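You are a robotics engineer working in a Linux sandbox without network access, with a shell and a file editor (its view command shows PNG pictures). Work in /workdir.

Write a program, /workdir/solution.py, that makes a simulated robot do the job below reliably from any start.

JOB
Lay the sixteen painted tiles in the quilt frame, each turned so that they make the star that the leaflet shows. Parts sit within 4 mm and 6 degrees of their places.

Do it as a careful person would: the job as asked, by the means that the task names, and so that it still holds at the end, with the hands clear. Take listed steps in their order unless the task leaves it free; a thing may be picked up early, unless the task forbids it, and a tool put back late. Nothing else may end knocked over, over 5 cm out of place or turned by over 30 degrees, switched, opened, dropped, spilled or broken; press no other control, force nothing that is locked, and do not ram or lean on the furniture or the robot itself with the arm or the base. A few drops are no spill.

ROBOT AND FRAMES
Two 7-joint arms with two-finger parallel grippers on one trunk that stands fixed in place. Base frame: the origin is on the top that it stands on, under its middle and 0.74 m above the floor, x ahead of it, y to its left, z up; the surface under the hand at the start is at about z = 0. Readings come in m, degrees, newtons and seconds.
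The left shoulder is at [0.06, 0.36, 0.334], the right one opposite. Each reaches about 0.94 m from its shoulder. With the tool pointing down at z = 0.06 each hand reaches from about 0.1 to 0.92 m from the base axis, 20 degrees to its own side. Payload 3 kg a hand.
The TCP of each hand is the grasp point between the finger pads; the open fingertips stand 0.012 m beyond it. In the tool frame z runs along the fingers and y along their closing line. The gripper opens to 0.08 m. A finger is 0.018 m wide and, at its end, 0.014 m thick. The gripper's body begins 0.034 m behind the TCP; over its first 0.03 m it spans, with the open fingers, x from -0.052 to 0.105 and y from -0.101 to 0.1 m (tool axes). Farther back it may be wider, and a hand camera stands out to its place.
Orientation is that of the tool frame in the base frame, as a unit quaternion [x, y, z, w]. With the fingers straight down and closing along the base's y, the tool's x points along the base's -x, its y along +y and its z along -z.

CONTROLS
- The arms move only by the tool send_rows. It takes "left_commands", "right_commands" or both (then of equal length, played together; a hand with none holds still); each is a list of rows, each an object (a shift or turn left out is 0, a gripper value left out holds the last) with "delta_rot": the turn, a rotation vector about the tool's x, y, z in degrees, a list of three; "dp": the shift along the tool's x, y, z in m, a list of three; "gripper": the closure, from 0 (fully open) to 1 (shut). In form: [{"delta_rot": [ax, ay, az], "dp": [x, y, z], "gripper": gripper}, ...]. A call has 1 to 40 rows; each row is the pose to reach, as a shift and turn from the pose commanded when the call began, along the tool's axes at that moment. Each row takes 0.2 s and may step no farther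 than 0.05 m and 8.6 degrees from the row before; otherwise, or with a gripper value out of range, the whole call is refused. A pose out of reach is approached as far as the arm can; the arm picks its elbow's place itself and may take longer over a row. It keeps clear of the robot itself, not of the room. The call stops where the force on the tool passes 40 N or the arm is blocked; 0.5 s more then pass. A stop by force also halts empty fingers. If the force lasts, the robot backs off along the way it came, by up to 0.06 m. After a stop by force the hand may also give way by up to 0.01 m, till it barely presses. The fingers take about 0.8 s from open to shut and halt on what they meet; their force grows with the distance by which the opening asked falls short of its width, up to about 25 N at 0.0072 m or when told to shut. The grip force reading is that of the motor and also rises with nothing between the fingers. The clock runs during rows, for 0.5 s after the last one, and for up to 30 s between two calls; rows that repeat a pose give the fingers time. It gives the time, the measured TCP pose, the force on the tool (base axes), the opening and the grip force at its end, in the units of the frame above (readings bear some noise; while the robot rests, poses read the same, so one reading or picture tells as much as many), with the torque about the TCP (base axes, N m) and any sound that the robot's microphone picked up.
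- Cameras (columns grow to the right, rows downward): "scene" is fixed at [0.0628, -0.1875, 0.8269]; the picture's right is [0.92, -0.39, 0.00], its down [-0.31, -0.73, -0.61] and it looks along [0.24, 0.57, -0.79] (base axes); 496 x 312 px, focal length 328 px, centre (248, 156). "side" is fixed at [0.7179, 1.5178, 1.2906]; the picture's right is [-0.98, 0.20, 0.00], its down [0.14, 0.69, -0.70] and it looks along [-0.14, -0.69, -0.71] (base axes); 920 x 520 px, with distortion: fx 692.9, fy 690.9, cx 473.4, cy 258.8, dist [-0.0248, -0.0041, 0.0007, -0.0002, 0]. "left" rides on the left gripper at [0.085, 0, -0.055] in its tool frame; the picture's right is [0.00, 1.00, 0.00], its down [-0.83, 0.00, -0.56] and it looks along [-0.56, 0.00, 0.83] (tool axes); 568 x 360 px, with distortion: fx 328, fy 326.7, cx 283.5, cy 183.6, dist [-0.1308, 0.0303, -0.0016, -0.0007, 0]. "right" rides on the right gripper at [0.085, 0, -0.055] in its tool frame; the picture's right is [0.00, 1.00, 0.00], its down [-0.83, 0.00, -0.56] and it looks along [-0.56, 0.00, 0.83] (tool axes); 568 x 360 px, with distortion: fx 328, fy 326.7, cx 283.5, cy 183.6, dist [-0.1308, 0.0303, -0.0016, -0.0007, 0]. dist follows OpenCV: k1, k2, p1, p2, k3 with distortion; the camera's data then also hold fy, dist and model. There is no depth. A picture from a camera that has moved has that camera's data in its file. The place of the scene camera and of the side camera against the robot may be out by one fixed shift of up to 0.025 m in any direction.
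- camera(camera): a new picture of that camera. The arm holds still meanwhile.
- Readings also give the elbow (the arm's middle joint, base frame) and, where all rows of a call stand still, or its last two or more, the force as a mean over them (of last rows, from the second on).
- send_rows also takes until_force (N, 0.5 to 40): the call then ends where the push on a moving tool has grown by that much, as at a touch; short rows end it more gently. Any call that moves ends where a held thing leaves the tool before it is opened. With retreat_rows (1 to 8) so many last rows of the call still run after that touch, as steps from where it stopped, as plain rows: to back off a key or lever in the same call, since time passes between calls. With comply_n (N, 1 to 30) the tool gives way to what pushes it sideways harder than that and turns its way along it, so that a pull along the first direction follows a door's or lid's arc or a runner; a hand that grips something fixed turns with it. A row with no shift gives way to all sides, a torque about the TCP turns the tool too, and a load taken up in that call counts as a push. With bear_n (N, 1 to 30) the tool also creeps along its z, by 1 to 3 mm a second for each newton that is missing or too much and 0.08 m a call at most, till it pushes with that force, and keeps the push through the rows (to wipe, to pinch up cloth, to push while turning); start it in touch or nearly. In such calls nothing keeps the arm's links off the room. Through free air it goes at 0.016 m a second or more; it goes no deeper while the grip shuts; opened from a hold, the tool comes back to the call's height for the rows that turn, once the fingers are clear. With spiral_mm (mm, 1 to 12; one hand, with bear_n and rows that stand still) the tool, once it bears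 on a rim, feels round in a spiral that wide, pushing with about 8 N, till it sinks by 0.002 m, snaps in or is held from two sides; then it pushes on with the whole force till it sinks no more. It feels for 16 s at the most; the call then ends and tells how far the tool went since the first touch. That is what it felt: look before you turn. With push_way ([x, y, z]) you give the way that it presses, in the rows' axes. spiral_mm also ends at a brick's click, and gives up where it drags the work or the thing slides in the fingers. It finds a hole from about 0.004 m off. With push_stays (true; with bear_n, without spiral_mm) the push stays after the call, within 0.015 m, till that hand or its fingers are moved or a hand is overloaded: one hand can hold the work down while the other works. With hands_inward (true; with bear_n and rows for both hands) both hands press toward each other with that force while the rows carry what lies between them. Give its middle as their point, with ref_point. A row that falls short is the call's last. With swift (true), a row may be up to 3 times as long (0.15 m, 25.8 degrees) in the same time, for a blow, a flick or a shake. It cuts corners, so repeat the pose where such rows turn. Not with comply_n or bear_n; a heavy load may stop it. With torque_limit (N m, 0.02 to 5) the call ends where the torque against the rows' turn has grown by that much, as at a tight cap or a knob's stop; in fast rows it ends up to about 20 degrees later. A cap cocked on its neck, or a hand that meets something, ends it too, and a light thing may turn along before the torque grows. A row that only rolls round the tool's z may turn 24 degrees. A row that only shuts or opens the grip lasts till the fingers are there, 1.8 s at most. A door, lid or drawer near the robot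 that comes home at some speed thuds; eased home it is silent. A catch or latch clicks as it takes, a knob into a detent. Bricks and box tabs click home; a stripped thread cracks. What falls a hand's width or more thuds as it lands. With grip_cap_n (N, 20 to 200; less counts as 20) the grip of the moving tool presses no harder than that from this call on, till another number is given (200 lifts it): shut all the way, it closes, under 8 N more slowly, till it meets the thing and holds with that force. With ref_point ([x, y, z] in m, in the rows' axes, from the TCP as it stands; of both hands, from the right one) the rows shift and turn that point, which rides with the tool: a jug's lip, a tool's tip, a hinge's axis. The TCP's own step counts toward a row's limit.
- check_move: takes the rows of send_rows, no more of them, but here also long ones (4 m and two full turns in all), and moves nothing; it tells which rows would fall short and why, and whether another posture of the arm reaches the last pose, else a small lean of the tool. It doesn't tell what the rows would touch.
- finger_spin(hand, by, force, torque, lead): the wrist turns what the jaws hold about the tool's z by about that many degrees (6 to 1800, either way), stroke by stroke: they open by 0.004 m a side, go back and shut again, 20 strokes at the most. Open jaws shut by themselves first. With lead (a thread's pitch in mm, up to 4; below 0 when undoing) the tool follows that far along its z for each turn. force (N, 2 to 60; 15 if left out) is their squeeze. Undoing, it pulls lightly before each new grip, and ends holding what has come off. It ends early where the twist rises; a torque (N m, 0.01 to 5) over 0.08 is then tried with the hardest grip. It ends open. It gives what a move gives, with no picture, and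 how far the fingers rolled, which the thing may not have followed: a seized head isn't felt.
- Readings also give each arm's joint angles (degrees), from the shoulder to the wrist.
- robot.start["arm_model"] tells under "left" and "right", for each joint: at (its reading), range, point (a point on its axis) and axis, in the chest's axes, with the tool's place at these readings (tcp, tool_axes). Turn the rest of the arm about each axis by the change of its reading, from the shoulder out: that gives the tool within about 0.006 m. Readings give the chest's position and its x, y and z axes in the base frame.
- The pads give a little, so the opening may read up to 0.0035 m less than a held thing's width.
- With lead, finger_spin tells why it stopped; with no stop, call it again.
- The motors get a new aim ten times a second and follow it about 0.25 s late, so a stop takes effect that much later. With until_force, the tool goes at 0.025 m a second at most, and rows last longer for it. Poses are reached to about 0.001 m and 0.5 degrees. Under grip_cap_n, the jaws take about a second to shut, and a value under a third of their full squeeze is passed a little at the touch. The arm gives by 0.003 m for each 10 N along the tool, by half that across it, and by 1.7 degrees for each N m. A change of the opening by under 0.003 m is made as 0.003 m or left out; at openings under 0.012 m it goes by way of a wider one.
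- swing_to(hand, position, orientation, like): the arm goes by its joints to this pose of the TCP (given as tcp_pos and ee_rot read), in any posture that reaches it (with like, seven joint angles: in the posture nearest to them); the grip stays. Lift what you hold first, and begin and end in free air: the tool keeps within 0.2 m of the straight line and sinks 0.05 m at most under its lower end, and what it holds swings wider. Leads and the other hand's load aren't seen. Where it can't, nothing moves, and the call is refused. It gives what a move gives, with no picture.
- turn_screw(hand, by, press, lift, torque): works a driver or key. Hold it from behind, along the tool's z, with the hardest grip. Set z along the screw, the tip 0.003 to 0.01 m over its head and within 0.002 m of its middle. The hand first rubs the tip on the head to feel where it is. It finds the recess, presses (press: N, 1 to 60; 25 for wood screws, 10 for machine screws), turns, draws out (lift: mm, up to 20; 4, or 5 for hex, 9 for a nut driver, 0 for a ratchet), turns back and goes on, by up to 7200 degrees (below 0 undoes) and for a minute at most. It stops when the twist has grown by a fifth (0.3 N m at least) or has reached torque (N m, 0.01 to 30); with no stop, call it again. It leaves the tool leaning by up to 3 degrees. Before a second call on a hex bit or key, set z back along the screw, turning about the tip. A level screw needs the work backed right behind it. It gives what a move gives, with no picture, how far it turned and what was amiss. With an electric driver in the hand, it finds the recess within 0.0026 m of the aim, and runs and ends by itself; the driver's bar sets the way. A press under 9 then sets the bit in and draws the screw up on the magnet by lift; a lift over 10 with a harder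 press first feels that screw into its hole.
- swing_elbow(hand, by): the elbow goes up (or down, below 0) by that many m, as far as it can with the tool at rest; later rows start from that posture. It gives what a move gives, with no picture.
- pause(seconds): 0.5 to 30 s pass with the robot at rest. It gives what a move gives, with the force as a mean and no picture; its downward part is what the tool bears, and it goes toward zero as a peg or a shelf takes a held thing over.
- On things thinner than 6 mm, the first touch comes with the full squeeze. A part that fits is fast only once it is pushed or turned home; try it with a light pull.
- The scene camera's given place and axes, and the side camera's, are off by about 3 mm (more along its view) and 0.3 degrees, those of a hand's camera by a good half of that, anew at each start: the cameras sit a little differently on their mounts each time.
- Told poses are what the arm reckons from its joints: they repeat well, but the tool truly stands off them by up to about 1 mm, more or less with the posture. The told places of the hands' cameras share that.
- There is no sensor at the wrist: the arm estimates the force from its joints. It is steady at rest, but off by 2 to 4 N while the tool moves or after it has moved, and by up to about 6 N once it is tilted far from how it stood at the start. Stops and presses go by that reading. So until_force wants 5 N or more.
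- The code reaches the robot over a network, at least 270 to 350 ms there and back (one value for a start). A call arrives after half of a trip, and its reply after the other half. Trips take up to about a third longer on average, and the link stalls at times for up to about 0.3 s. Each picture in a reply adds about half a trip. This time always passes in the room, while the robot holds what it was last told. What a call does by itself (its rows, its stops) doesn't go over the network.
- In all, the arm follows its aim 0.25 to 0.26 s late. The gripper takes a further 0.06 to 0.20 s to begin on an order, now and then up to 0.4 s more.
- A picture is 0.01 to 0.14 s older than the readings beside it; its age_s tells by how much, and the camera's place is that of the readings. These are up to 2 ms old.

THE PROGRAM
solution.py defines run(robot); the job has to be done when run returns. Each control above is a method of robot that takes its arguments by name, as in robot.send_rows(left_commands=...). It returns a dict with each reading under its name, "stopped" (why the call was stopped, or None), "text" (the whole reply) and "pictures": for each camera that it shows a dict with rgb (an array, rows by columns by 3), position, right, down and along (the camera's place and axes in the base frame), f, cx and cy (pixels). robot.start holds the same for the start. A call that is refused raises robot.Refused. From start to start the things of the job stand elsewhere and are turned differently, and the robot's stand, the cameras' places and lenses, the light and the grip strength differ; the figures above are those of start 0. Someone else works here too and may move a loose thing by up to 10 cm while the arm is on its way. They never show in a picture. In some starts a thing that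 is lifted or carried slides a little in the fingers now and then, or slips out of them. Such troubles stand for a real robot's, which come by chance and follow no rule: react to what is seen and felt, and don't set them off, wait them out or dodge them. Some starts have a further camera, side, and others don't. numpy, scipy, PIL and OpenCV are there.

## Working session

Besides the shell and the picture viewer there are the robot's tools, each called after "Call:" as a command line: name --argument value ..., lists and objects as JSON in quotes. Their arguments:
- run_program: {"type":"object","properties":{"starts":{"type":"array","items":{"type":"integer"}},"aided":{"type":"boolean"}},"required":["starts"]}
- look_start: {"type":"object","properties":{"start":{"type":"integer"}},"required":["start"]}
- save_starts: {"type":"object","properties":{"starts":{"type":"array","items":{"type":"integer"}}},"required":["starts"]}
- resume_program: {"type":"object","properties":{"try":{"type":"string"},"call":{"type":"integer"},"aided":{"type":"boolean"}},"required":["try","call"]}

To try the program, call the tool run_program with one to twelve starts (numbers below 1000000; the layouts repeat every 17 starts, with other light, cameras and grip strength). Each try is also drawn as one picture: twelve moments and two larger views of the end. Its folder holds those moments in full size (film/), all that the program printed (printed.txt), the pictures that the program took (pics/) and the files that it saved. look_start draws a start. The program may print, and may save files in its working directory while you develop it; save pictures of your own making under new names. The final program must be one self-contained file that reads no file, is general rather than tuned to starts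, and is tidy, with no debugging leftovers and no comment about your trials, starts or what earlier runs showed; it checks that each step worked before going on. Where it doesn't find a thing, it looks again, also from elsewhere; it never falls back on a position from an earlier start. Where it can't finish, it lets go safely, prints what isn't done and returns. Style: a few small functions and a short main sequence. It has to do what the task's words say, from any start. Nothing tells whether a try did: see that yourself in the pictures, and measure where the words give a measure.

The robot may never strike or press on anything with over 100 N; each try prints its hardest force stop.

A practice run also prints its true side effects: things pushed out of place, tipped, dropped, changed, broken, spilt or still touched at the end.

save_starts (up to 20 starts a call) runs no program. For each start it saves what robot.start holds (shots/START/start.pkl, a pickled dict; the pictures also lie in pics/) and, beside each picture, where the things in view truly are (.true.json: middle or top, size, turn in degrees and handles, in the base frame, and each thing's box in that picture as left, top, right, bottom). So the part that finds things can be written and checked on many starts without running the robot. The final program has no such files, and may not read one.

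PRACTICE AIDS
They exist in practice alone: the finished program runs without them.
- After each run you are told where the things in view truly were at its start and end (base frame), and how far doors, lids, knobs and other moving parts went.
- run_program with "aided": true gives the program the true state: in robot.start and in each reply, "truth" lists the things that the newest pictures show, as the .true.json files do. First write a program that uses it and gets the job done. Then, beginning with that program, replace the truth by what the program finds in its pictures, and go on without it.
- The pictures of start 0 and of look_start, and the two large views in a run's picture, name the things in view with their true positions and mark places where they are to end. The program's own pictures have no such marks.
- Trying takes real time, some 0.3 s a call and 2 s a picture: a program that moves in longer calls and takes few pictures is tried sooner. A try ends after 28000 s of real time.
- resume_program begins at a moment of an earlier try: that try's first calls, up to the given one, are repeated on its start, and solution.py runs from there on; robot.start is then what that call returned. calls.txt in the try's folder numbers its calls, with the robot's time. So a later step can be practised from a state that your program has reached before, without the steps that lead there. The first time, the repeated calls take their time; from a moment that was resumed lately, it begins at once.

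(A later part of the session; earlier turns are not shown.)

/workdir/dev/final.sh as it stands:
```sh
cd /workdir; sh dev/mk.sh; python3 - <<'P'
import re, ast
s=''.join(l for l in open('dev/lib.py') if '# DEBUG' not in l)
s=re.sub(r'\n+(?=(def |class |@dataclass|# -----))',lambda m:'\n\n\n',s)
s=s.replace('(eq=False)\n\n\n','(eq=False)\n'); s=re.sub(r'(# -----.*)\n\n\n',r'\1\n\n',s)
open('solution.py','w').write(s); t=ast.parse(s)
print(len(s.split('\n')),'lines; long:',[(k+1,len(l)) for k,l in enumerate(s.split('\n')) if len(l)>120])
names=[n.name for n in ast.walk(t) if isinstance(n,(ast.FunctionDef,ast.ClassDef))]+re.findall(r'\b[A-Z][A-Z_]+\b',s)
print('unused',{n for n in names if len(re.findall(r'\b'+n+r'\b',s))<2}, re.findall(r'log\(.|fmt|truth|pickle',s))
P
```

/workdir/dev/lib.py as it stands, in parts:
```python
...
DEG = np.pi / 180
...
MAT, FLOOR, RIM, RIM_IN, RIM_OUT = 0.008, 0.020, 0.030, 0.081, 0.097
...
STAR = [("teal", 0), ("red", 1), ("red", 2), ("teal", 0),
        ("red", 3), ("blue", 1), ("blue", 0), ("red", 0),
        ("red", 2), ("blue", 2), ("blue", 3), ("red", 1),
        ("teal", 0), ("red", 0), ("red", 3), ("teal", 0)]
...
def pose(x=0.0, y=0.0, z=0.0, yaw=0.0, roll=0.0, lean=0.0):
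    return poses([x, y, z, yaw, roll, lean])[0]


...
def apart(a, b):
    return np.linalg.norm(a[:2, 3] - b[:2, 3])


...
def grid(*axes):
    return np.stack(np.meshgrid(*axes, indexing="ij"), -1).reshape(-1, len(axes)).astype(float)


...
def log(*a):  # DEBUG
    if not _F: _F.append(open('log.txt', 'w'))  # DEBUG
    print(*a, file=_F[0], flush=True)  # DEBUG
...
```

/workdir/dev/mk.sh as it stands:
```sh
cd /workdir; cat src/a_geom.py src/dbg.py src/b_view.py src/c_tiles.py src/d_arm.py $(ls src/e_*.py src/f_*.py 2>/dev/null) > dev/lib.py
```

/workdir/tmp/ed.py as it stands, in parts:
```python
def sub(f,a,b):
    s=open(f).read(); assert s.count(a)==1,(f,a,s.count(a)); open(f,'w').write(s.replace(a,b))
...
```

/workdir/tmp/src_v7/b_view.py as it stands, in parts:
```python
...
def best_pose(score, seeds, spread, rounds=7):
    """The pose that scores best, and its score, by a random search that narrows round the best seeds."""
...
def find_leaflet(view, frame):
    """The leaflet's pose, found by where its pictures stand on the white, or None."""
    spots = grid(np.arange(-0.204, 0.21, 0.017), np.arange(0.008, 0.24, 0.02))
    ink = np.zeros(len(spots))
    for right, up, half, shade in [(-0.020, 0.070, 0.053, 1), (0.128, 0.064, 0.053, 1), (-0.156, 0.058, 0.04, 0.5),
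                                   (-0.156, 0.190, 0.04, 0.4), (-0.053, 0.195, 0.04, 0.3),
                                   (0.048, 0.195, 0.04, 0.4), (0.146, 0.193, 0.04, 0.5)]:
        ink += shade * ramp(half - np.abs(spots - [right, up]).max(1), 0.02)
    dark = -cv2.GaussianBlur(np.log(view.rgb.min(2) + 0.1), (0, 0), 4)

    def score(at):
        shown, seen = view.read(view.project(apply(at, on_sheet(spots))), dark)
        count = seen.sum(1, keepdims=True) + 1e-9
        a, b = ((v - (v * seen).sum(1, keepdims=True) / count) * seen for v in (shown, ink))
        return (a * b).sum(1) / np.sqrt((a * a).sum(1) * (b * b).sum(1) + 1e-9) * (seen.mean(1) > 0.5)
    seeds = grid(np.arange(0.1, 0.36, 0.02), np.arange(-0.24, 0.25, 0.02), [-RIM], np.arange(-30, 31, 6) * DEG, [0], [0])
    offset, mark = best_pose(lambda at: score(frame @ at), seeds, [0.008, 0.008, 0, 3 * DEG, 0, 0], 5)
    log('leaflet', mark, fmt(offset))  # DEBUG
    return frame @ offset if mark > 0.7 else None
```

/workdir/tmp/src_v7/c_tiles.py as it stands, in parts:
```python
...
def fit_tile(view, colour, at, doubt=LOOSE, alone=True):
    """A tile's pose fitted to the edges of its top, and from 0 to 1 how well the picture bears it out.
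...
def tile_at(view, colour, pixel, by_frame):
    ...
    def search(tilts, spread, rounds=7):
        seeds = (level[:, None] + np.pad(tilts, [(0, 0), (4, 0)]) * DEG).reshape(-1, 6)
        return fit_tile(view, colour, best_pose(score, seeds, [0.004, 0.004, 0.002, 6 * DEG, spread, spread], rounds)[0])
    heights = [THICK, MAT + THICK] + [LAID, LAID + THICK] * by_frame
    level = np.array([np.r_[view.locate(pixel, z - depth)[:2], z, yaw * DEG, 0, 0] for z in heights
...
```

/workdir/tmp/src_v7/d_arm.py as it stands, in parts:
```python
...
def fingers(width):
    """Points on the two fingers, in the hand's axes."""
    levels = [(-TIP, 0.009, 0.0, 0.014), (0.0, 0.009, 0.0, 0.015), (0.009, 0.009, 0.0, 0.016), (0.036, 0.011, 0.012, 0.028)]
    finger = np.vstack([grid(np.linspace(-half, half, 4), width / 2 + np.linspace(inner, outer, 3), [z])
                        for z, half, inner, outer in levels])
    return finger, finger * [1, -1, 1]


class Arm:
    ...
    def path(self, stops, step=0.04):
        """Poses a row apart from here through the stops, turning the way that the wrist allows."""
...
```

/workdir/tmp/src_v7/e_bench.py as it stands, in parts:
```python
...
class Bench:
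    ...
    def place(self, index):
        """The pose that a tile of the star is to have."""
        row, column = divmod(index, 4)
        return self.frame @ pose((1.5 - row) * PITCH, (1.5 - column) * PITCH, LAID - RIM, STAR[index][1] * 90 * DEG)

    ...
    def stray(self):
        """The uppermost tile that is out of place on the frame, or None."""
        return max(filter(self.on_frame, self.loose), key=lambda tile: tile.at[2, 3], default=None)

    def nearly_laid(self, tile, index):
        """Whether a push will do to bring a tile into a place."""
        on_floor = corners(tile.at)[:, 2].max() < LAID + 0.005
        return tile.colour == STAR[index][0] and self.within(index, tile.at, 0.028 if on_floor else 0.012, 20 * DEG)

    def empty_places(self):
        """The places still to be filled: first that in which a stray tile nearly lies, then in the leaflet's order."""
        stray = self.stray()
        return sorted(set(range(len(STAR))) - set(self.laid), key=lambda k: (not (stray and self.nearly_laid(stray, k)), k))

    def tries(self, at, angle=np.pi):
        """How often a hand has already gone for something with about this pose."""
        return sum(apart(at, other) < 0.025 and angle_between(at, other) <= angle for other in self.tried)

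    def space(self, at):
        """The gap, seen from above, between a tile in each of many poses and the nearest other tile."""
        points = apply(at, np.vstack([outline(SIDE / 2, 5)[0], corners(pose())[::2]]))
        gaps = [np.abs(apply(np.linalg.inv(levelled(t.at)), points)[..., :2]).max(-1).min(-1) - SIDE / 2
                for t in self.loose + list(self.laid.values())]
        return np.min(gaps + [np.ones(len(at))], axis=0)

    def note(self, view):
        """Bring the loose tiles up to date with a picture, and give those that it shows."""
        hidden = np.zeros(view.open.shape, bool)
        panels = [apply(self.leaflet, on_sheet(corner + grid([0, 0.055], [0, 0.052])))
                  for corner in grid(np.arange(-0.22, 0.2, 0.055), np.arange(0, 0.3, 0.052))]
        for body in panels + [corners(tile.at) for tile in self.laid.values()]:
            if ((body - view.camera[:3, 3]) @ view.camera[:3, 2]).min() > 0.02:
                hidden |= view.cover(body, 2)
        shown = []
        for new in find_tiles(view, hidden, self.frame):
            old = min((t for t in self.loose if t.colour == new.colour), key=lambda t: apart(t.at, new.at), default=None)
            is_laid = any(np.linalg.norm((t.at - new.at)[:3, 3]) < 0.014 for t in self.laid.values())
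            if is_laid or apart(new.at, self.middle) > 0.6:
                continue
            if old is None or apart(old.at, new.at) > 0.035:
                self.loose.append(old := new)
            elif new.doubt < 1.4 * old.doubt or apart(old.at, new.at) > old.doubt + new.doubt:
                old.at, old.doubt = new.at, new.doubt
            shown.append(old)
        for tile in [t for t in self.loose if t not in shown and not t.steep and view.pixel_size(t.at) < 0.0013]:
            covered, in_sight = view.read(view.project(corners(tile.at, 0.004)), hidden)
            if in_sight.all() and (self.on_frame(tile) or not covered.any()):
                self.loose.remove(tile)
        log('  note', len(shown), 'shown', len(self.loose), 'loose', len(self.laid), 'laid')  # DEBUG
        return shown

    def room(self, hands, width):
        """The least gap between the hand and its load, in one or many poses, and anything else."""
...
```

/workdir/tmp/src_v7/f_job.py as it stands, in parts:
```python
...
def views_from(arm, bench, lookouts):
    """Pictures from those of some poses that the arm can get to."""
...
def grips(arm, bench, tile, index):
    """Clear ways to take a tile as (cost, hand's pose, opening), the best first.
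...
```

```bash
cd /workdir; sed -n 831,1260p solution.py; cat tmp/ed.py
```

```text
                return Bench(facing, leaflet, [left.foot, right.foot, pose()])
    raise Trouble("the frame or the leaflet was not found")


def views_from(arm, bench, lookouts):
    """Pictures from those of some poses that the arm can get to."""
    for lookout in lookouts:
        try:
            travel(arm, bench, [lookout])
        except Trouble:
            continue
        yield arm.look()


def calibrate(arm, bench):
    """Find how the camera truly sits on the hand by looking at the frame from several sides."""
    if arm.name == "left":
        plan = [(-90, -0.02, 0.17, 0), (-90, 0.03, 0.09, 0), (90, 0.03, 0.09, 0), (90, -0.02, 0.17, 0),
                (0, 0.02, 0.13, 22), (0, 0.03, 0.08, 0), (0, -0.04, 0.16, 0)]
    else:
        plan = [(90, -0.13, 0.2, 0), (55, -0.11, 0.14, 0), (120, -0.1, 0.14, 0), (90, -0.2, 0.12, -10)]
    for _ in range(3):
        lookouts = [bench.frame @ pose(yaw=yaw * DEG) @ pose(x, 0, z, lean=lean * DEG) for yaw, x, z, lean in plan]
        views = list(views_from(arm, bench, lookouts))
        frame = next((at for view in views[::-1] if (at := find_frame(view, bench.frame, 0.12)) is not None), None)
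        if frame is not None and len(views) > 1:
            bench.frame, fit = frame, fit_mount(views, frame)
            if fit is not None:
                (arm.mount_error, bench.frame), arm.calibrated = fit, True
                return
    raise Trouble(f"the {arm.name} camera's views of the frame do not agree")


def survey(arm, bench, lower=0.0):
    """Look all round the frame until sixteen tiles are known."""
    lookouts = [bench.middle @ pose(0, 0, 0.25 - lower, yaw * DEG) for yaw in (-140, -90, 75, 105)]
    lookouts += [station(arm, *spot, 0.3 - lower) for spot in [(50, 0.4, -150), (10, 0.42, -180), (-40, 0.4, -130),
                 (-55, 0.42, 0), (-10, 0.4, -30), (10, 0.55, 0), (35, 0.5, 0), (65, 0.35, 0)]]
    arm.grip(0.08)
    for view in views_from(arm, bench, lookouts):
        bench.note(view)
        known = [t.colour for t in bench.loose + list(bench.laid.values()) if t.doubt < 0.02]
        if sorted(known) == sorted(colour for colour, _ in STAR):
            break


def look_down(arm, bench):
    """Rise and see, from two sides, what lies below the hand."""
    arm.go(height(arm.at, max(CLEAR, arm.at[2, 3])), step=0.02)
    arm.grip(0.08)
    above = height(arm.at, 0.2)
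    lookouts = [levelled(above) @ pose(yaw=yaw * DEG) @ pose(-0.07) for yaw in (0, -80, 80, 180)]
    for view in islice(views_from(arm, bench, lookouts + [above, height(above, 0.14)]), 2):
        bench.note(view)


def frame_views(arm, bench):
    """Pictures of the whole frame from one side after another, keeping track of where it is."""
    arm.grip(0.08)
    near, far = pose(-0.03, 0, 0.145, lean=8 * DEG), pose(-0.06, 0, 0.28, lean=8 * DEG)
    plan = [(0, near), (-45, near), (0, far), (45, near), (-45, far), (0, near)]
    for yaw, lookout in plan:
        for view in views_from(arm, bench, [bench.frame @ pose(yaw=(yaw + 90 * (arm.name == "right")) * DEG) @ lookout]):
            frame = find_frame(view, bench.frame, 0.14)
            if frame is not None:
                shift, bench.frame = apart(frame, bench.frame), frame
                if shift < 0.015 and lookout is near:
                    yield view


def inspect(arm, bench):
    """Look at the frame: where it is, which of the tiles pressed home lie right and what else lies about."""
    view, fits = None, {index: [] for index in bench.pressed}
    for view in islice(frame_views(arm, bench), 2):
        bench.laid, pale = {}, view.despite_glare()
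        for index in bench.pressed:
            fits[index].append(fit_laid(pale, STAR[index][0], bench.place(index)))
            at, sure = surest(fits[index])
            if sure > SURE and bench.within(index, at, 0.0055, 5 * DEG):
                bench.laid[index] = Tile(STAR[index][0], at, 0.001)
        if len(bench.laid) == len(bench.pressed):
            break
    if view is None:
        raise Trouble("the frame is not to be seen")
    bench.loose = [tile for tile in bench.loose if tile.steep or not bench.on_frame(tile)]
    bench.note(view)


# ---------------------------------------------------------------- handling tiles

def laying_poses(arm, bench, index, held):
    """The hand's poses that put a tile, held so, in its place, the easiest first."""
    hands = [way @ np.linalg.inv(held) for way in bench.ways_round(index)]
    hands = [at for at in hands if all(angle_between(at, barred) > 30 * DEG for barred in arm.barred)]
    return sorted((at for at in hands if in_range(arm, [at]) and tilt_of(at) < 8 * DEG
                   and bench.room(pose(z=0.0095) @ at, AJAR) > 0.001), key=lambda at: abs(arm.twist(at)))


def hover(hand):
    return pose(z=0.02) @ hand @ pose(z=0.035)


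def carried(hand, held):
    """A hand's pose at the height that keeps its tile just over the laid ones, so that a fall would be short."""
    return height(hand, max(CARRY, LAID + 0.008 + hand[2, 3] - corners(hand @ held)[:, 2].min()))


def hovers(arm, hand, within):
    return apart(arm.at, hover(hand)) < within and angle_between(arm.at, hand) < 10 * DEG


def strain(arm, *hands):
    """How near some poses bring the wrist, and the first of them the elbow, to the ends of their ranges."""
    return (max(abs(arm.twist(at)) for at in hands) / (100 * DEG)) ** 4 + 80 * max(0, 0.275 - arm.stretch(hands[0]))


def grips(arm, bench, tile, index):
    """Clear ways to take a tile as (cost, hand's pose, opening), the best first.

    To be laid, it is taken squarely and by its very top, so that the fingers stay above its neighbours."""
    found, others = [], bench.without(tile)
    for side, lean, upright, off_centre in product(quarter_turns(tile.at), LEANS, (0, 0.6), (0, 0.012)):
        roll, shift = -upright * np.arcsin(side[2, 1]), off_centre if lean > 0 else -off_centre
        slant = pose(shift, roll=roll) @ pose(lean=lean * DEG) @ pose(z=TIP)
        hand = side @ pose(z=-SHALLOW) @ slant
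        if upright and abs(roll) < 4 * DEG or tilt_of(hand) > STEEP or not in_range(arm, [hand]):
            continue
        square = index is not None and not (lean or upright or off_centre)
        direct = laying_poses(arm, others, index, relative(hand, tile.at)) if square else []
        deep = np.clip(tile.at[2, 3] - MAT - 0.003 - 0.009 * np.sin(tilt_of(hand)), SHALLOW, DEEP)
        least = SHALLOW - 0.0012 - 0.0033 * (35 < lean < 50)
        for depth, opening in product([deep] * (not direct) + [SHALLOW, least], (OPEN, AJAR + 0.002)):
            hand = side @ pose(z=-depth) @ slant
            gap = others.room([hand @ pose(z=up) for up in (0, 0.01, 0.03, 0.05)], opening)
            if gap > 0.0007:
                cramped = sum([bool(off_centre), opening < OPEN, depth < SHALLOW, gap < 0.003])
                cost = strain(arm, hand, *direct[:1]) + 3 * (not direct) + abs(lean) % 90 / 8 + 5 * upright + cramped
                found.append((cost + 2 * bench.tries(hand, 10 * DEG) - hovers(arm, hand, 0.03), hand, opening))
                break
    return sorted(found, key=lambda grip: grip[0])


def plan_grip(arm, bench, tile, index):
    """The best grip on a tile that the arm can get to, as (way, hand's pose, opening)."""
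    for _, hand, opening in grips(arm, bench, tile, index)[:36]:
        way = route(arm, bench, hover(hand), [hand @ pose(z=0.015), hand])
        if way:
            return way, hand, opening
    raise OutOfReach(f"the {arm.name} hand cannot get at a {tile.colour} tile")


def look_at(arm, bench, tile):
    """Take a close look at the tile below the hand."""
    if tile not in bench.note(arm.look()):
        bench.loose = bench.without(tile).loose
        bench.tried.append(from_axes(tile.at[:3, 3], arm.at[:3, :3].T))
        raise Trouble(f"a {tile.colour} tile is not where it was expected")


def approach(arm, bench, tile, index):
    """Hover over a tile until a close look bears out how it lies, or several at least where.

    Gives the hand's pose and opening for it, and its pose in that hand."""
    for looks in range(5):
        way, hand, opening = plan_grip(arm, bench, tile, index)
        held = relative(hand, tile.at)
        if looks and tile.doubt < 0.005 and hovers(arm, hand, 0.015):
            return hand, opening, held
        if looks > 1:
            bench.tried.append(hand)
        arm.grip(OPEN)
        if not arm.go(*way):
            raise Trouble("the arm was stopped on its way to a tile")
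        look_at(arm, bench, tile)
        if looks > 1 and np.linalg.norm(corners(hand @ held).mean(0) - corners(tile.at).mean(0)) < 0.012:
            return hand, opening, held
    raise Trouble("a tile could not be made out")


def take(arm, bench, tile, index):
    """Close the fingers on a tile and give its pose in the hand."""
    hand, opening, held = approach(arm, bench, tile, index)
    arm.grip(opening)
    if arm.creep(hand @ pose(z=0.02), hand) < 0.002:
        arm.grip(0)
        if arm.holds:
            bench.loose.remove(tile)
            bench.tried = [at for at in bench.tried if apart(at, hand) > 0.025]
            return relative(arm.at, hand @ held)
        arm.grip(min(0.08, max(opening, arm.width + 0.008)))
    bench.tried.append(hand)
    arm.go(arm.at @ pose(z=0.015), hover(hand))
    raise Trouble("the fingers did not get hold of a tile")


def in_hand(arm, view, colour, held):
    """The pose in the hand of the tile that the fingers hold."""
    seen, sure = fit_held(view, colour, held)
    if not arm.holds or sure < (0.5 if np.linalg.norm((seen - held)[::2, 3]) < 0.0025 else 0.8):
        raise Trouble("a tile has slid in the fingers")
    view.open &= ~view.cover(corners(view.hand @ seen), 4)
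    return seen


def line_up(arm, bench, index, held):
    """Turn the held tile and bring it over its place; gives the hand's pose that lays it, from a picture of both."""
    goals = [carried(at, held) for at in laying_poses(arm, bench, index, held)]
    with suppress(Trouble):
        travel(arm, bench, [from_axes(arm.at[:3, 3], goals[0][:3, :3].T)])
    if not arm.holds:
        raise Trouble("a tile slipped out of the fingers")
    travel(arm, bench, goals, 0.048)
    view = arm.look()
    hands = laying_poses(arm, bench, index, in_hand(arm, view, STAR[index][0], held))
    frame, support = fit_frame(view, bench.frame, (0.003, 0.001), (0.0005, 0.0005, 0.0006, 0.15 * DEG))
    if not hands or support.sum() < 3 or apart(frame, bench.frame) > 0.004:
        raise Trouble("a tile could not be lined up with its place")
    return frame @ relative(bench.frame, min(hands, key=lambda at: angle_between(arm.at, at)))


def press(arm, bench, index):
    """Press the tile below the hand home with the shut fingers, and note whether it lies flat in the frame."""
    arm.grip(0)
    if arm.creep(height(levelled(arm.at), LAID + TIP)) < 0.002:
        bench.pressed.add(index)
    arm.go(height(arm.at, CLEAR))


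def lay(arm, bench, index, held):
    """Lower the held tile a little off its neighbours, slide it into line above the rim, sink it and let go.

    A row's inner tiles are left some slack, so that the frame is not shoved; its last tile closes it up."""
    slack = pose(*bench.frame[:3, 1] * -0.001 * (index % 4 in (1, 2)))
    hand = slack @ line_up(arm, bench, index, held)
    shifts = poses(grid(*[np.arange(-0.009, 0.0091, 0.0005)] * 2, [0], [0], [0], [0]))
    merit = np.minimum(bench.space(shifts @ bench.place(index)), 0.0035) - 0.1 * np.linalg.norm(shifts[:, :2, 3], axis=1)
    aside = shifts[merit.argmax()] @ hand
    low = next((z for z in np.arange(0.001, 0.01, 0.0005) if bench.room(pose(z=z) @ hand, AJAR) > 0.001), 0.01)
    level = max(low, RIM - FLOOR + 0.002)
    if arm.creep(pose(z=THICK + 0.008) @ aside, pose(z=level) @ aside) > 0.002 or not arm.holds:
        raise Trouble("a tile did not go down beside its neighbours")
    arm.creep(pose(z=level) @ hand, within=0.0008)
    if not arm.holds or arm.creep(pose(z=low) @ hand) + low > level:
        raise Trouble("a tile did not go down into the frame")
    arm.grip(AJAR)
    arm.go(pose(z=0.016) @ arm.at)
    press(arm, bench, index)


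def free_spots(arm, bench, layer):
    """Free spots on the mat beside the frame that the laying arm reaches well, the best first."""
    spots = bench.middle @ poses(grid(np.arange(-0.06, 0.07, 0.02), np.arange(-0.32, 0.33, 0.02),
                                      [MAT + THICK - RIM], [0], [0], [0]))
    space = np.minimum(bench.space(spots), bench.beyond_rim(spots) - 0.028)
    merits = [min(gap, 0.045) - 0.05 * apart(spot, arm.at) for spot, gap in zip(spots, space)]
    return [spots[k] for k in np.argsort(merits)[::-1] if space[k] > 0.015 and 0.31 < apart(spots[k], layer.foot) < 0.68]


def set_down(arm, bench, colour, held, layer):
    """Put the held tile on a free spot, as flat as the hand allows, or failing that on whatever is below it."""
    if arm.at[2, 3] < CARRY - 0.002:
        arm.go(carried(arm.at, held), step=0.02)
    yaw = values_of(arm.at @ held)[3]
    holds = poses([values_of(held) * [1, 1, 1, 1, share, share] for share in (1, 0.6, 0.35)])
    hands = (pose(*spot[:3, 3], yaw + turn * DEG) @ np.linalg.inv(hold) for spot, hold, turn in
             product(free_spots(arm, bench, layer), holds, (45, -45, 0, 90, -90, 135, -135, 180)))
    ways = (route(arm, bench, carried(hand, held), [hand]) for hand in hands
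            if bench.room([hand, pose(z=-MAT) @ hand], OPEN) > 0.001)
    arm.go(*next(filter(None, islice(ways, 40)), [arm.at]), step=0.03)
    if not arm.holds:
        raise Trouble("a tile slipped out of the fingers")
    arm.creep(pose(z=MAT + 0.0005 - corners(arm.at @ held)[:, 2].min()) @ arm.at, within=0.003)
    bench.loose.append(Tile(colour, levelled(arm.at @ held), 0.01))
    arm.grip(OPEN)
    arm.go(arm.at @ pose(z=0.015), hover(arm.at))


def bring(arm, bench, tile, index, layer):
    """Take a tile to its place; where it is the wrong tile, arm or grip for that, take it to a better spot."""
    if arm is not layer or tile.colour != STAR[index][0]:
        index = None
    held = take(arm, bench, tile, index)
    lifted = height(hover(arm.at), max(carried(arm.at, held)[2, 3], arm.at[2, 3] + 0.025))
    try:
        if not arm.go(pose(z=0.005) @ arm.at @ pose(z=0.008), lifted, step=0.02):
            raise Trouble("a tile did not come up")
        if index is not None and tilt_of(held) < 4 * DEG and laying_poses(arm, bench, index, held):
            lay(arm, bench, index, held)
    finally:
        if arm.holds:
            set_down(arm, bench, tile.colour, held, layer)


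def over_stroke(arm, bench, tile, strokes):
    """Hover over the start of the first stroke of the shut fingers that is clear and in reach, and give it."""
    for start, end in strokes:
        clear = bench.without(tile).room(np.linspace(start, end, 5), 0) > 0.001
        way = clear and route(arm, bench, hover(start), [pose(z=0.012) @ start, start, end])
        if way and arm.go(*way):
            return start, end
    raise Trouble(f"the fingers cannot get at a {tile.colour} tile")


def settle(arm, bench, tile, index):
    """Push a tile that lies nearly right into its place, from the side on which it stands out, and press it home."""
    def stands_out(side):
        seen = relative(side, tile.at)
        return corners(seen)[:, 0].max() - SIDE / 2 - 0.02 * seen[0, 2]
    side = max(quarter_turns(bench.place(index)), key=stands_out)
    bench.tried.append(tile.at)
    arm.grip(0)
    if stands_out(side) > 0.0025:
        ends = [side @ pose(SIDE / 2 + half - 0.0015, relative(side, tile.at)[1, 3], TIP + z, yaw * DEG)
                for z in (-0.0035, 0.002) for yaw, half in ((0, 0.009), (180, 0.009), (90, 0.014), (-90, 0.014))]
        back = pose(*side[:3, 0] * (stands_out(side) + 0.006))
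        start, end = over_stroke(arm, bench, tile, [(back @ end, end) for end in ends])
        if arm.creep(pose(z=0.02) @ start, start) < 0.002:
            arm.creep(end)
        arm.go(pose(z=0.005) @ start, height(start, CLEAR))
    bench.loose.remove(tile)
    hands = sorted(quarter_turns(height(bench.place(index), CLEAR)), key=lambda at: angle_between(at, arm.at))
    travel(arm, bench, hands)
    press(arm, bench, index)


def pulls(arm, bench, tile):
    """Strokes on a tile's top that draw it to more room, as the hand's poses at their start and end, the best first."""
    others, ways = bench.without(tile), []
    for way in values_of(bench.middle)[3] + np.arange(8) * 45 * DEG:
        track = np.linspace(tile.at, moved(tile.at, 0.03, way), 5)
        space = np.minimum(others.space(track), np.abs(bench.beyond_rim(track)) - 0.028)
        start, end = np.abs(relative(bench.middle, track)[[0, -1], 0, 3])
        stays_level = abs(end - start) < 0.005 or (end < max(start, 0.11) if start < 0.16 else end > start)
        if stays_level and space.min() > min(0.003, space[0] - 0.001):
            ways.append((min(space[-1], 0.03) + min(0.3, *(apart(track[-1], foot) for foot in bench.feet)), way))
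    yaws = [*arm.bearing(tile.at) + np.array([0, 20, -20, 40, -40, -90]) * DEG, values_of(bench.leaflet)[3]]
    for (_, way), ahead, lean, yaw in product(sorted(ways)[:-4:-1], (0.01, -0.004), (0, 25, 40, 48, 55), yaws):
        start = pose(*tile.at[:3, 3], yaw) @ pose(ahead, lean=lean * DEG) @ pose(-0.009, 0, TIP)
        yield start, moved(start, 0.024, way)


def pull_out(arm, bench, tile):
    """Set the shut fingers on a tile that no hand can grip and draw it, in short strokes, to where there is more room."""
    arm.grip(OPEN)
    over_stroke(arm, bench, tile, pulls(arm, bench, tile))
    look_at(arm, bench, tile)
    origin = tile.at
    for _ in range(5):
        start, end = over_stroke(arm, bench, tile, pulls(arm, bench, tile))
        arm.grip(0)
        arm.creep(pose(z=0.012) @ start, pose(z=0.003) @ start)
        arm.go(pose(z=-0.003) @ start, step=0.0005, until_force=TOUCH)
        arm.go(*(height(at, arm.at[2, 3] - 0.0015) for at in (start, end)), step=0.002, until_force=3 * TOUCH)
        arm.go(pose(z=0.012) @ arm.at, hover(end))
        arm.grip(OPEN)
        tile.doubt = 0.02
        look_at(arm, bench, tile)
        if apart(tile.at, origin) > 0.028:
            break


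def choose_tile(arm, bench, index):
    """A stray tile on the frame, else the easiest one of the place's colour, or None."""
    def effort(tile):
        return (2 * bench.tries(tile.at) + 5 * apart(tile.at, bench.frame) + 50 * tile.doubt
                + 40 * max(0, 0.3 - apart(tile.at, arm.foot)) + min([g[0] for g in grips(arm, bench, tile, index)] + [12]))
    return bench.stray() or min((t for t in bench.loose if t.colour == STAR[index][0]), key=effort, default=None)


def fill(left, right, bench, index):
    """Do the next thing towards filling a place."""
    bench.pressed.discard(index)
    left.barred = [hand for hand in quarter_turns(bench.place(index) @ pose(z=TIP))
                   if not route(left, bench, height(hand, CLEAR), [hand])]
    layer, helper = (left, right) if len(left.barred) < 3 else (right, left)
    if layer is right:
        take_turn(right, left, bench)
        inspect(right, bench)
    tile = choose_tile(layer, bench, index)
    if tile is None:
        take_turn(left, right, bench)
        bench.tried.append(left.foot)
        return survey(left, bench, 0.04 * (bench.tries(left.foot) % 3))
    if bench.nearly_laid(tile, index) and bench.tries(tile.at) % 4 < 3:
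        return settle(layer, bench, tile, index)
    for arm, other in ((layer, helper), (helper, layer)):
        if grips(arm, bench, tile, None):
            take_turn(arm, other, bench)
            with suppress(OutOfReach):
                return bring(arm, bench, tile, index, layer)
    bench.tried.append(tile.at)
    take_turn(left, right, bench)
    pull_out(left, bench, tile)


def lay_star(left, right, bench):
    """Fill the places in the leaflet's order, looking at the frame after each step, while that gets anywhere."""
    most = idle = 0
    while idle < 14:
        idle += 1
        try:
            take_turn(left, right, bench)
            inspect(left, bench)
            if len(bench.laid) == len(STAR):
                return
            if len(bench.laid) > most:
                most, idle = len(bench.laid), 0
            fill(left, right, bench, bench.empty_places()[0])
        except Trouble as trouble:
            with suppress(Trouble):
                look_down(right if left.parked else left, bench)
    raise Trouble(f"places {sorted(k + 1 for k in bench.empty_places())} of the star are not filled")


def run(robot):
    left, right = Arm(robot, "left"), Arm(robot, "right")
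    try:
        bench = find_bench(left, right)
        calibrate(left, bench)
        survey(left, bench)
        lay_star(left, right, bench)
        print("The star is laid.")
    except Trouble as trouble:
        print(f"Not done: {trouble}.")
    for arm in (left, right):
        with suppress(Trouble):
            arm.go(height(arm.at, HIGH))
def sub(f,a,b):
    s=open(f).read(); assert s.count(a)==1,(f,a,s.count(a)); open(f,'w').write(s.replace(a,b))
def fn(f,name,text,indent=''):
    """replace a top-level function (or method with indent) by text"""
    import re
    s=open(f).read(); a=s.index('\n'+indent+'def '+name+'(')+1
    m=re.search(r'\n\n+(?='+(' {0,4}' if indent else '')+r'\S)',s[a:]); b=a+m.start() if m else len(s.rstrip('\n'))
    t=text.strip('\n')
    open(f,'w').write(s[:a]+t+s[b:] if t else s[:a]+s[b:].lstrip('\n'))
```

```bash
cd /workdir; grep -n "as trouble" -A2 src/f_job.py; cat > tmp/wrap.py <<'P'
import sys; sys.path.insert(0,'tmp')
from ed import sub
sub('src/b_view.py','''    seeds = grid(np.arange(0.1, 0.36, 0.02), np.arange(-0.24, 0.25, 0.02), [-RIM], np.arange(-30, 31, 6) * DEG, [0], [0])
''','''    yaws = np.arange(-30, 31, 6) * DEG
    seeds = grid(np.arange(0.1, 0.36, 0.02), np.arange(-0.24, 0.25, 0.02), [-RIM], yaws, [0], [0])
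''')
sub('src/c_tiles.py','''        return fit_tile(view, colour, best_pose(score, seeds, [0.004, 0.004, 0.002, 6 * DEG, spread, spread], rounds)[0])
''','''        at = best_pose(score, seeds, [0.004, 0.004, 0.002, 6 * DEG, spread, spread], rounds)[0]
        return fit_tile(view, colour, at)
''')
sub('src/d_arm.py','''(0.009, 0.009, 0.0, 0.016), (0.036, 0.011, 0.012, 0.028)]''','''(0.009, 0.009, 0.0, 0.016),
              (0.036, 0.011, 0.012, 0.028)]''')
sub('src/e_bench.py','''        stray = self.stray()
        return sorted(set(range(len(STAR))) - set(self.laid), key=lambda k: (not (stray and self.nearly_laid(stray, k)), k))
''','''        stray, empty = self.stray(), set(range(len(STAR))) - set(self.laid)
        return sorted(empty, key=lambda k: (not (stray and self.nearly_laid(stray, k)), k))
''')
sub('src/e_bench.py','''            old = min((t for t in self.loose if t.colour == new.colour), key=lambda t: apart(t.at, new.at), default=None)
''','''            alike = [t for t in self.loose if t.colour == new.colour]
            old = min(alike, key=lambda t: apart(t.at, new.at), default=None)
''')
sub('src/f_job.py','''        for view in views_from(arm, bench, [bench.frame @ pose(yaw=(yaw + 90 * (arm.name == "right")) * DEG) @ lookout]):
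''','''        side = bench.frame @ pose(yaw=(yaw + 90 * (arm.name == "right")) * DEG)
        for view in views_from(arm, bench, [side @ lookout]):
''')
sub('src/f_job.py','''    merit = np.minimum(bench.space(shifts @ bench.place(index)), 0.0035) - 0.1 * np.linalg.norm(shifts[:, :2, 3], axis=1)
''','''    space = np.minimum(bench.space(shifts @ bench.place(index)), 0.0035)
    merit = space - 0.1 * np.linalg.norm(shifts[:, :2, 3], axis=1)
''')
sub('src/f_job.py','''    return [spots[k] for k in np.argsort(merits)[::-1] if space[k] > 0.015 and 0.31 < apart(spots[k], layer.foot) < 0.68]
''','''    return [spots[k] for k in np.argsort(merits)[::-1]
            if space[k] > 0.015 and 0.31 < apart(spots[k], layer.foot) < 0.68]
''')
sub('src/f_job.py','''and draw it, in short strokes, to where there is more room."""''','''and draw it, in short strokes, to more room."""''')
sub('src/f_job.py','''        return (2 * bench.tries(tile.at) + 5 * apart(tile.at, bench.frame) + 50 * tile.doubt
                + 40 * max(0, 0.3 - apart(tile.at, arm.foot)) + min([g[0] for g in grips(arm, bench, tile, index)] + [12]))
''','''        best_grip = min([cost for cost, _, _ in grips(arm, bench, tile, index)] + [12])
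        return (best_grip + 2 * bench.tries(tile.at) + 5 * apart(tile.at, bench.frame) + 50 * tile.doubt
                + 40 * max(0, 0.3 - apart(tile.at, arm.foot)))
''')
P
python3 tmp/wrap.py; cat dev/mk.sh; cat src/dbg.py | head -8
```

```text
477:        except Trouble as trouble:
478-            log('TROUBLE', trouble)  # DEBUG
479-            with suppress(Trouble):
--
492:    except Trouble as trouble:
493-        print(f"Not done: {trouble}.")
494-    for arm in (left, right):
cd /workdir; cat src/a_geom.py src/dbg.py src/b_view.py src/c_tiles.py src/d_arm.py $(ls src/e_*.py src/f_*.py 2>/dev/null) > dev/lib.py
import pickle, sys, time  # DEBUG
np.set_printoptions(suppress=True, linewidth=250, precision=4)  # DEBUG
_F = []; _SHOTS = []  # DEBUG
def log(*a):  # DEBUG
    if not _F: _F.append(open('log.txt', 'w'))  # DEBUG
    print(*a, file=_F[0], flush=True)  # DEBUG
def fmt(at):  # DEBUG
    return 'None' if at is None else '(%.1f %.1f %.1f | %.1f %.1f %.1f)' % tuple(values_of(at) * [1000, 1000, 1000, 1 / DEG, 1 / DEG, 1 / DEG])  # DEBUG
```

```bash
cd /workdir; python3 - <<'P'
import sys; sys.path.insert(0,'tmp')
from ed import sub
sub('src/f_job.py','''        except Trouble as trouble:
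            log('TROUBLE', trouble)  # DEBUG
''','''        except Trouble:
            log('TROUBLE', sys.exc_info()[1])  # DEBUG
''')
P
sh dev/final.sh; python3 -m pyflakes solution.py 2>&1 | head; python3 -c "import solution"; md5sum solution.py
```

```text
1266 lines; long: []
unused {'TCP', 'run', 'INTER_LINEAR'} ['log(s', 'log(v']
python3.13: No module named pyflakes
93bcab51490b75381e0c0db2fc6211cd  solution.py
```

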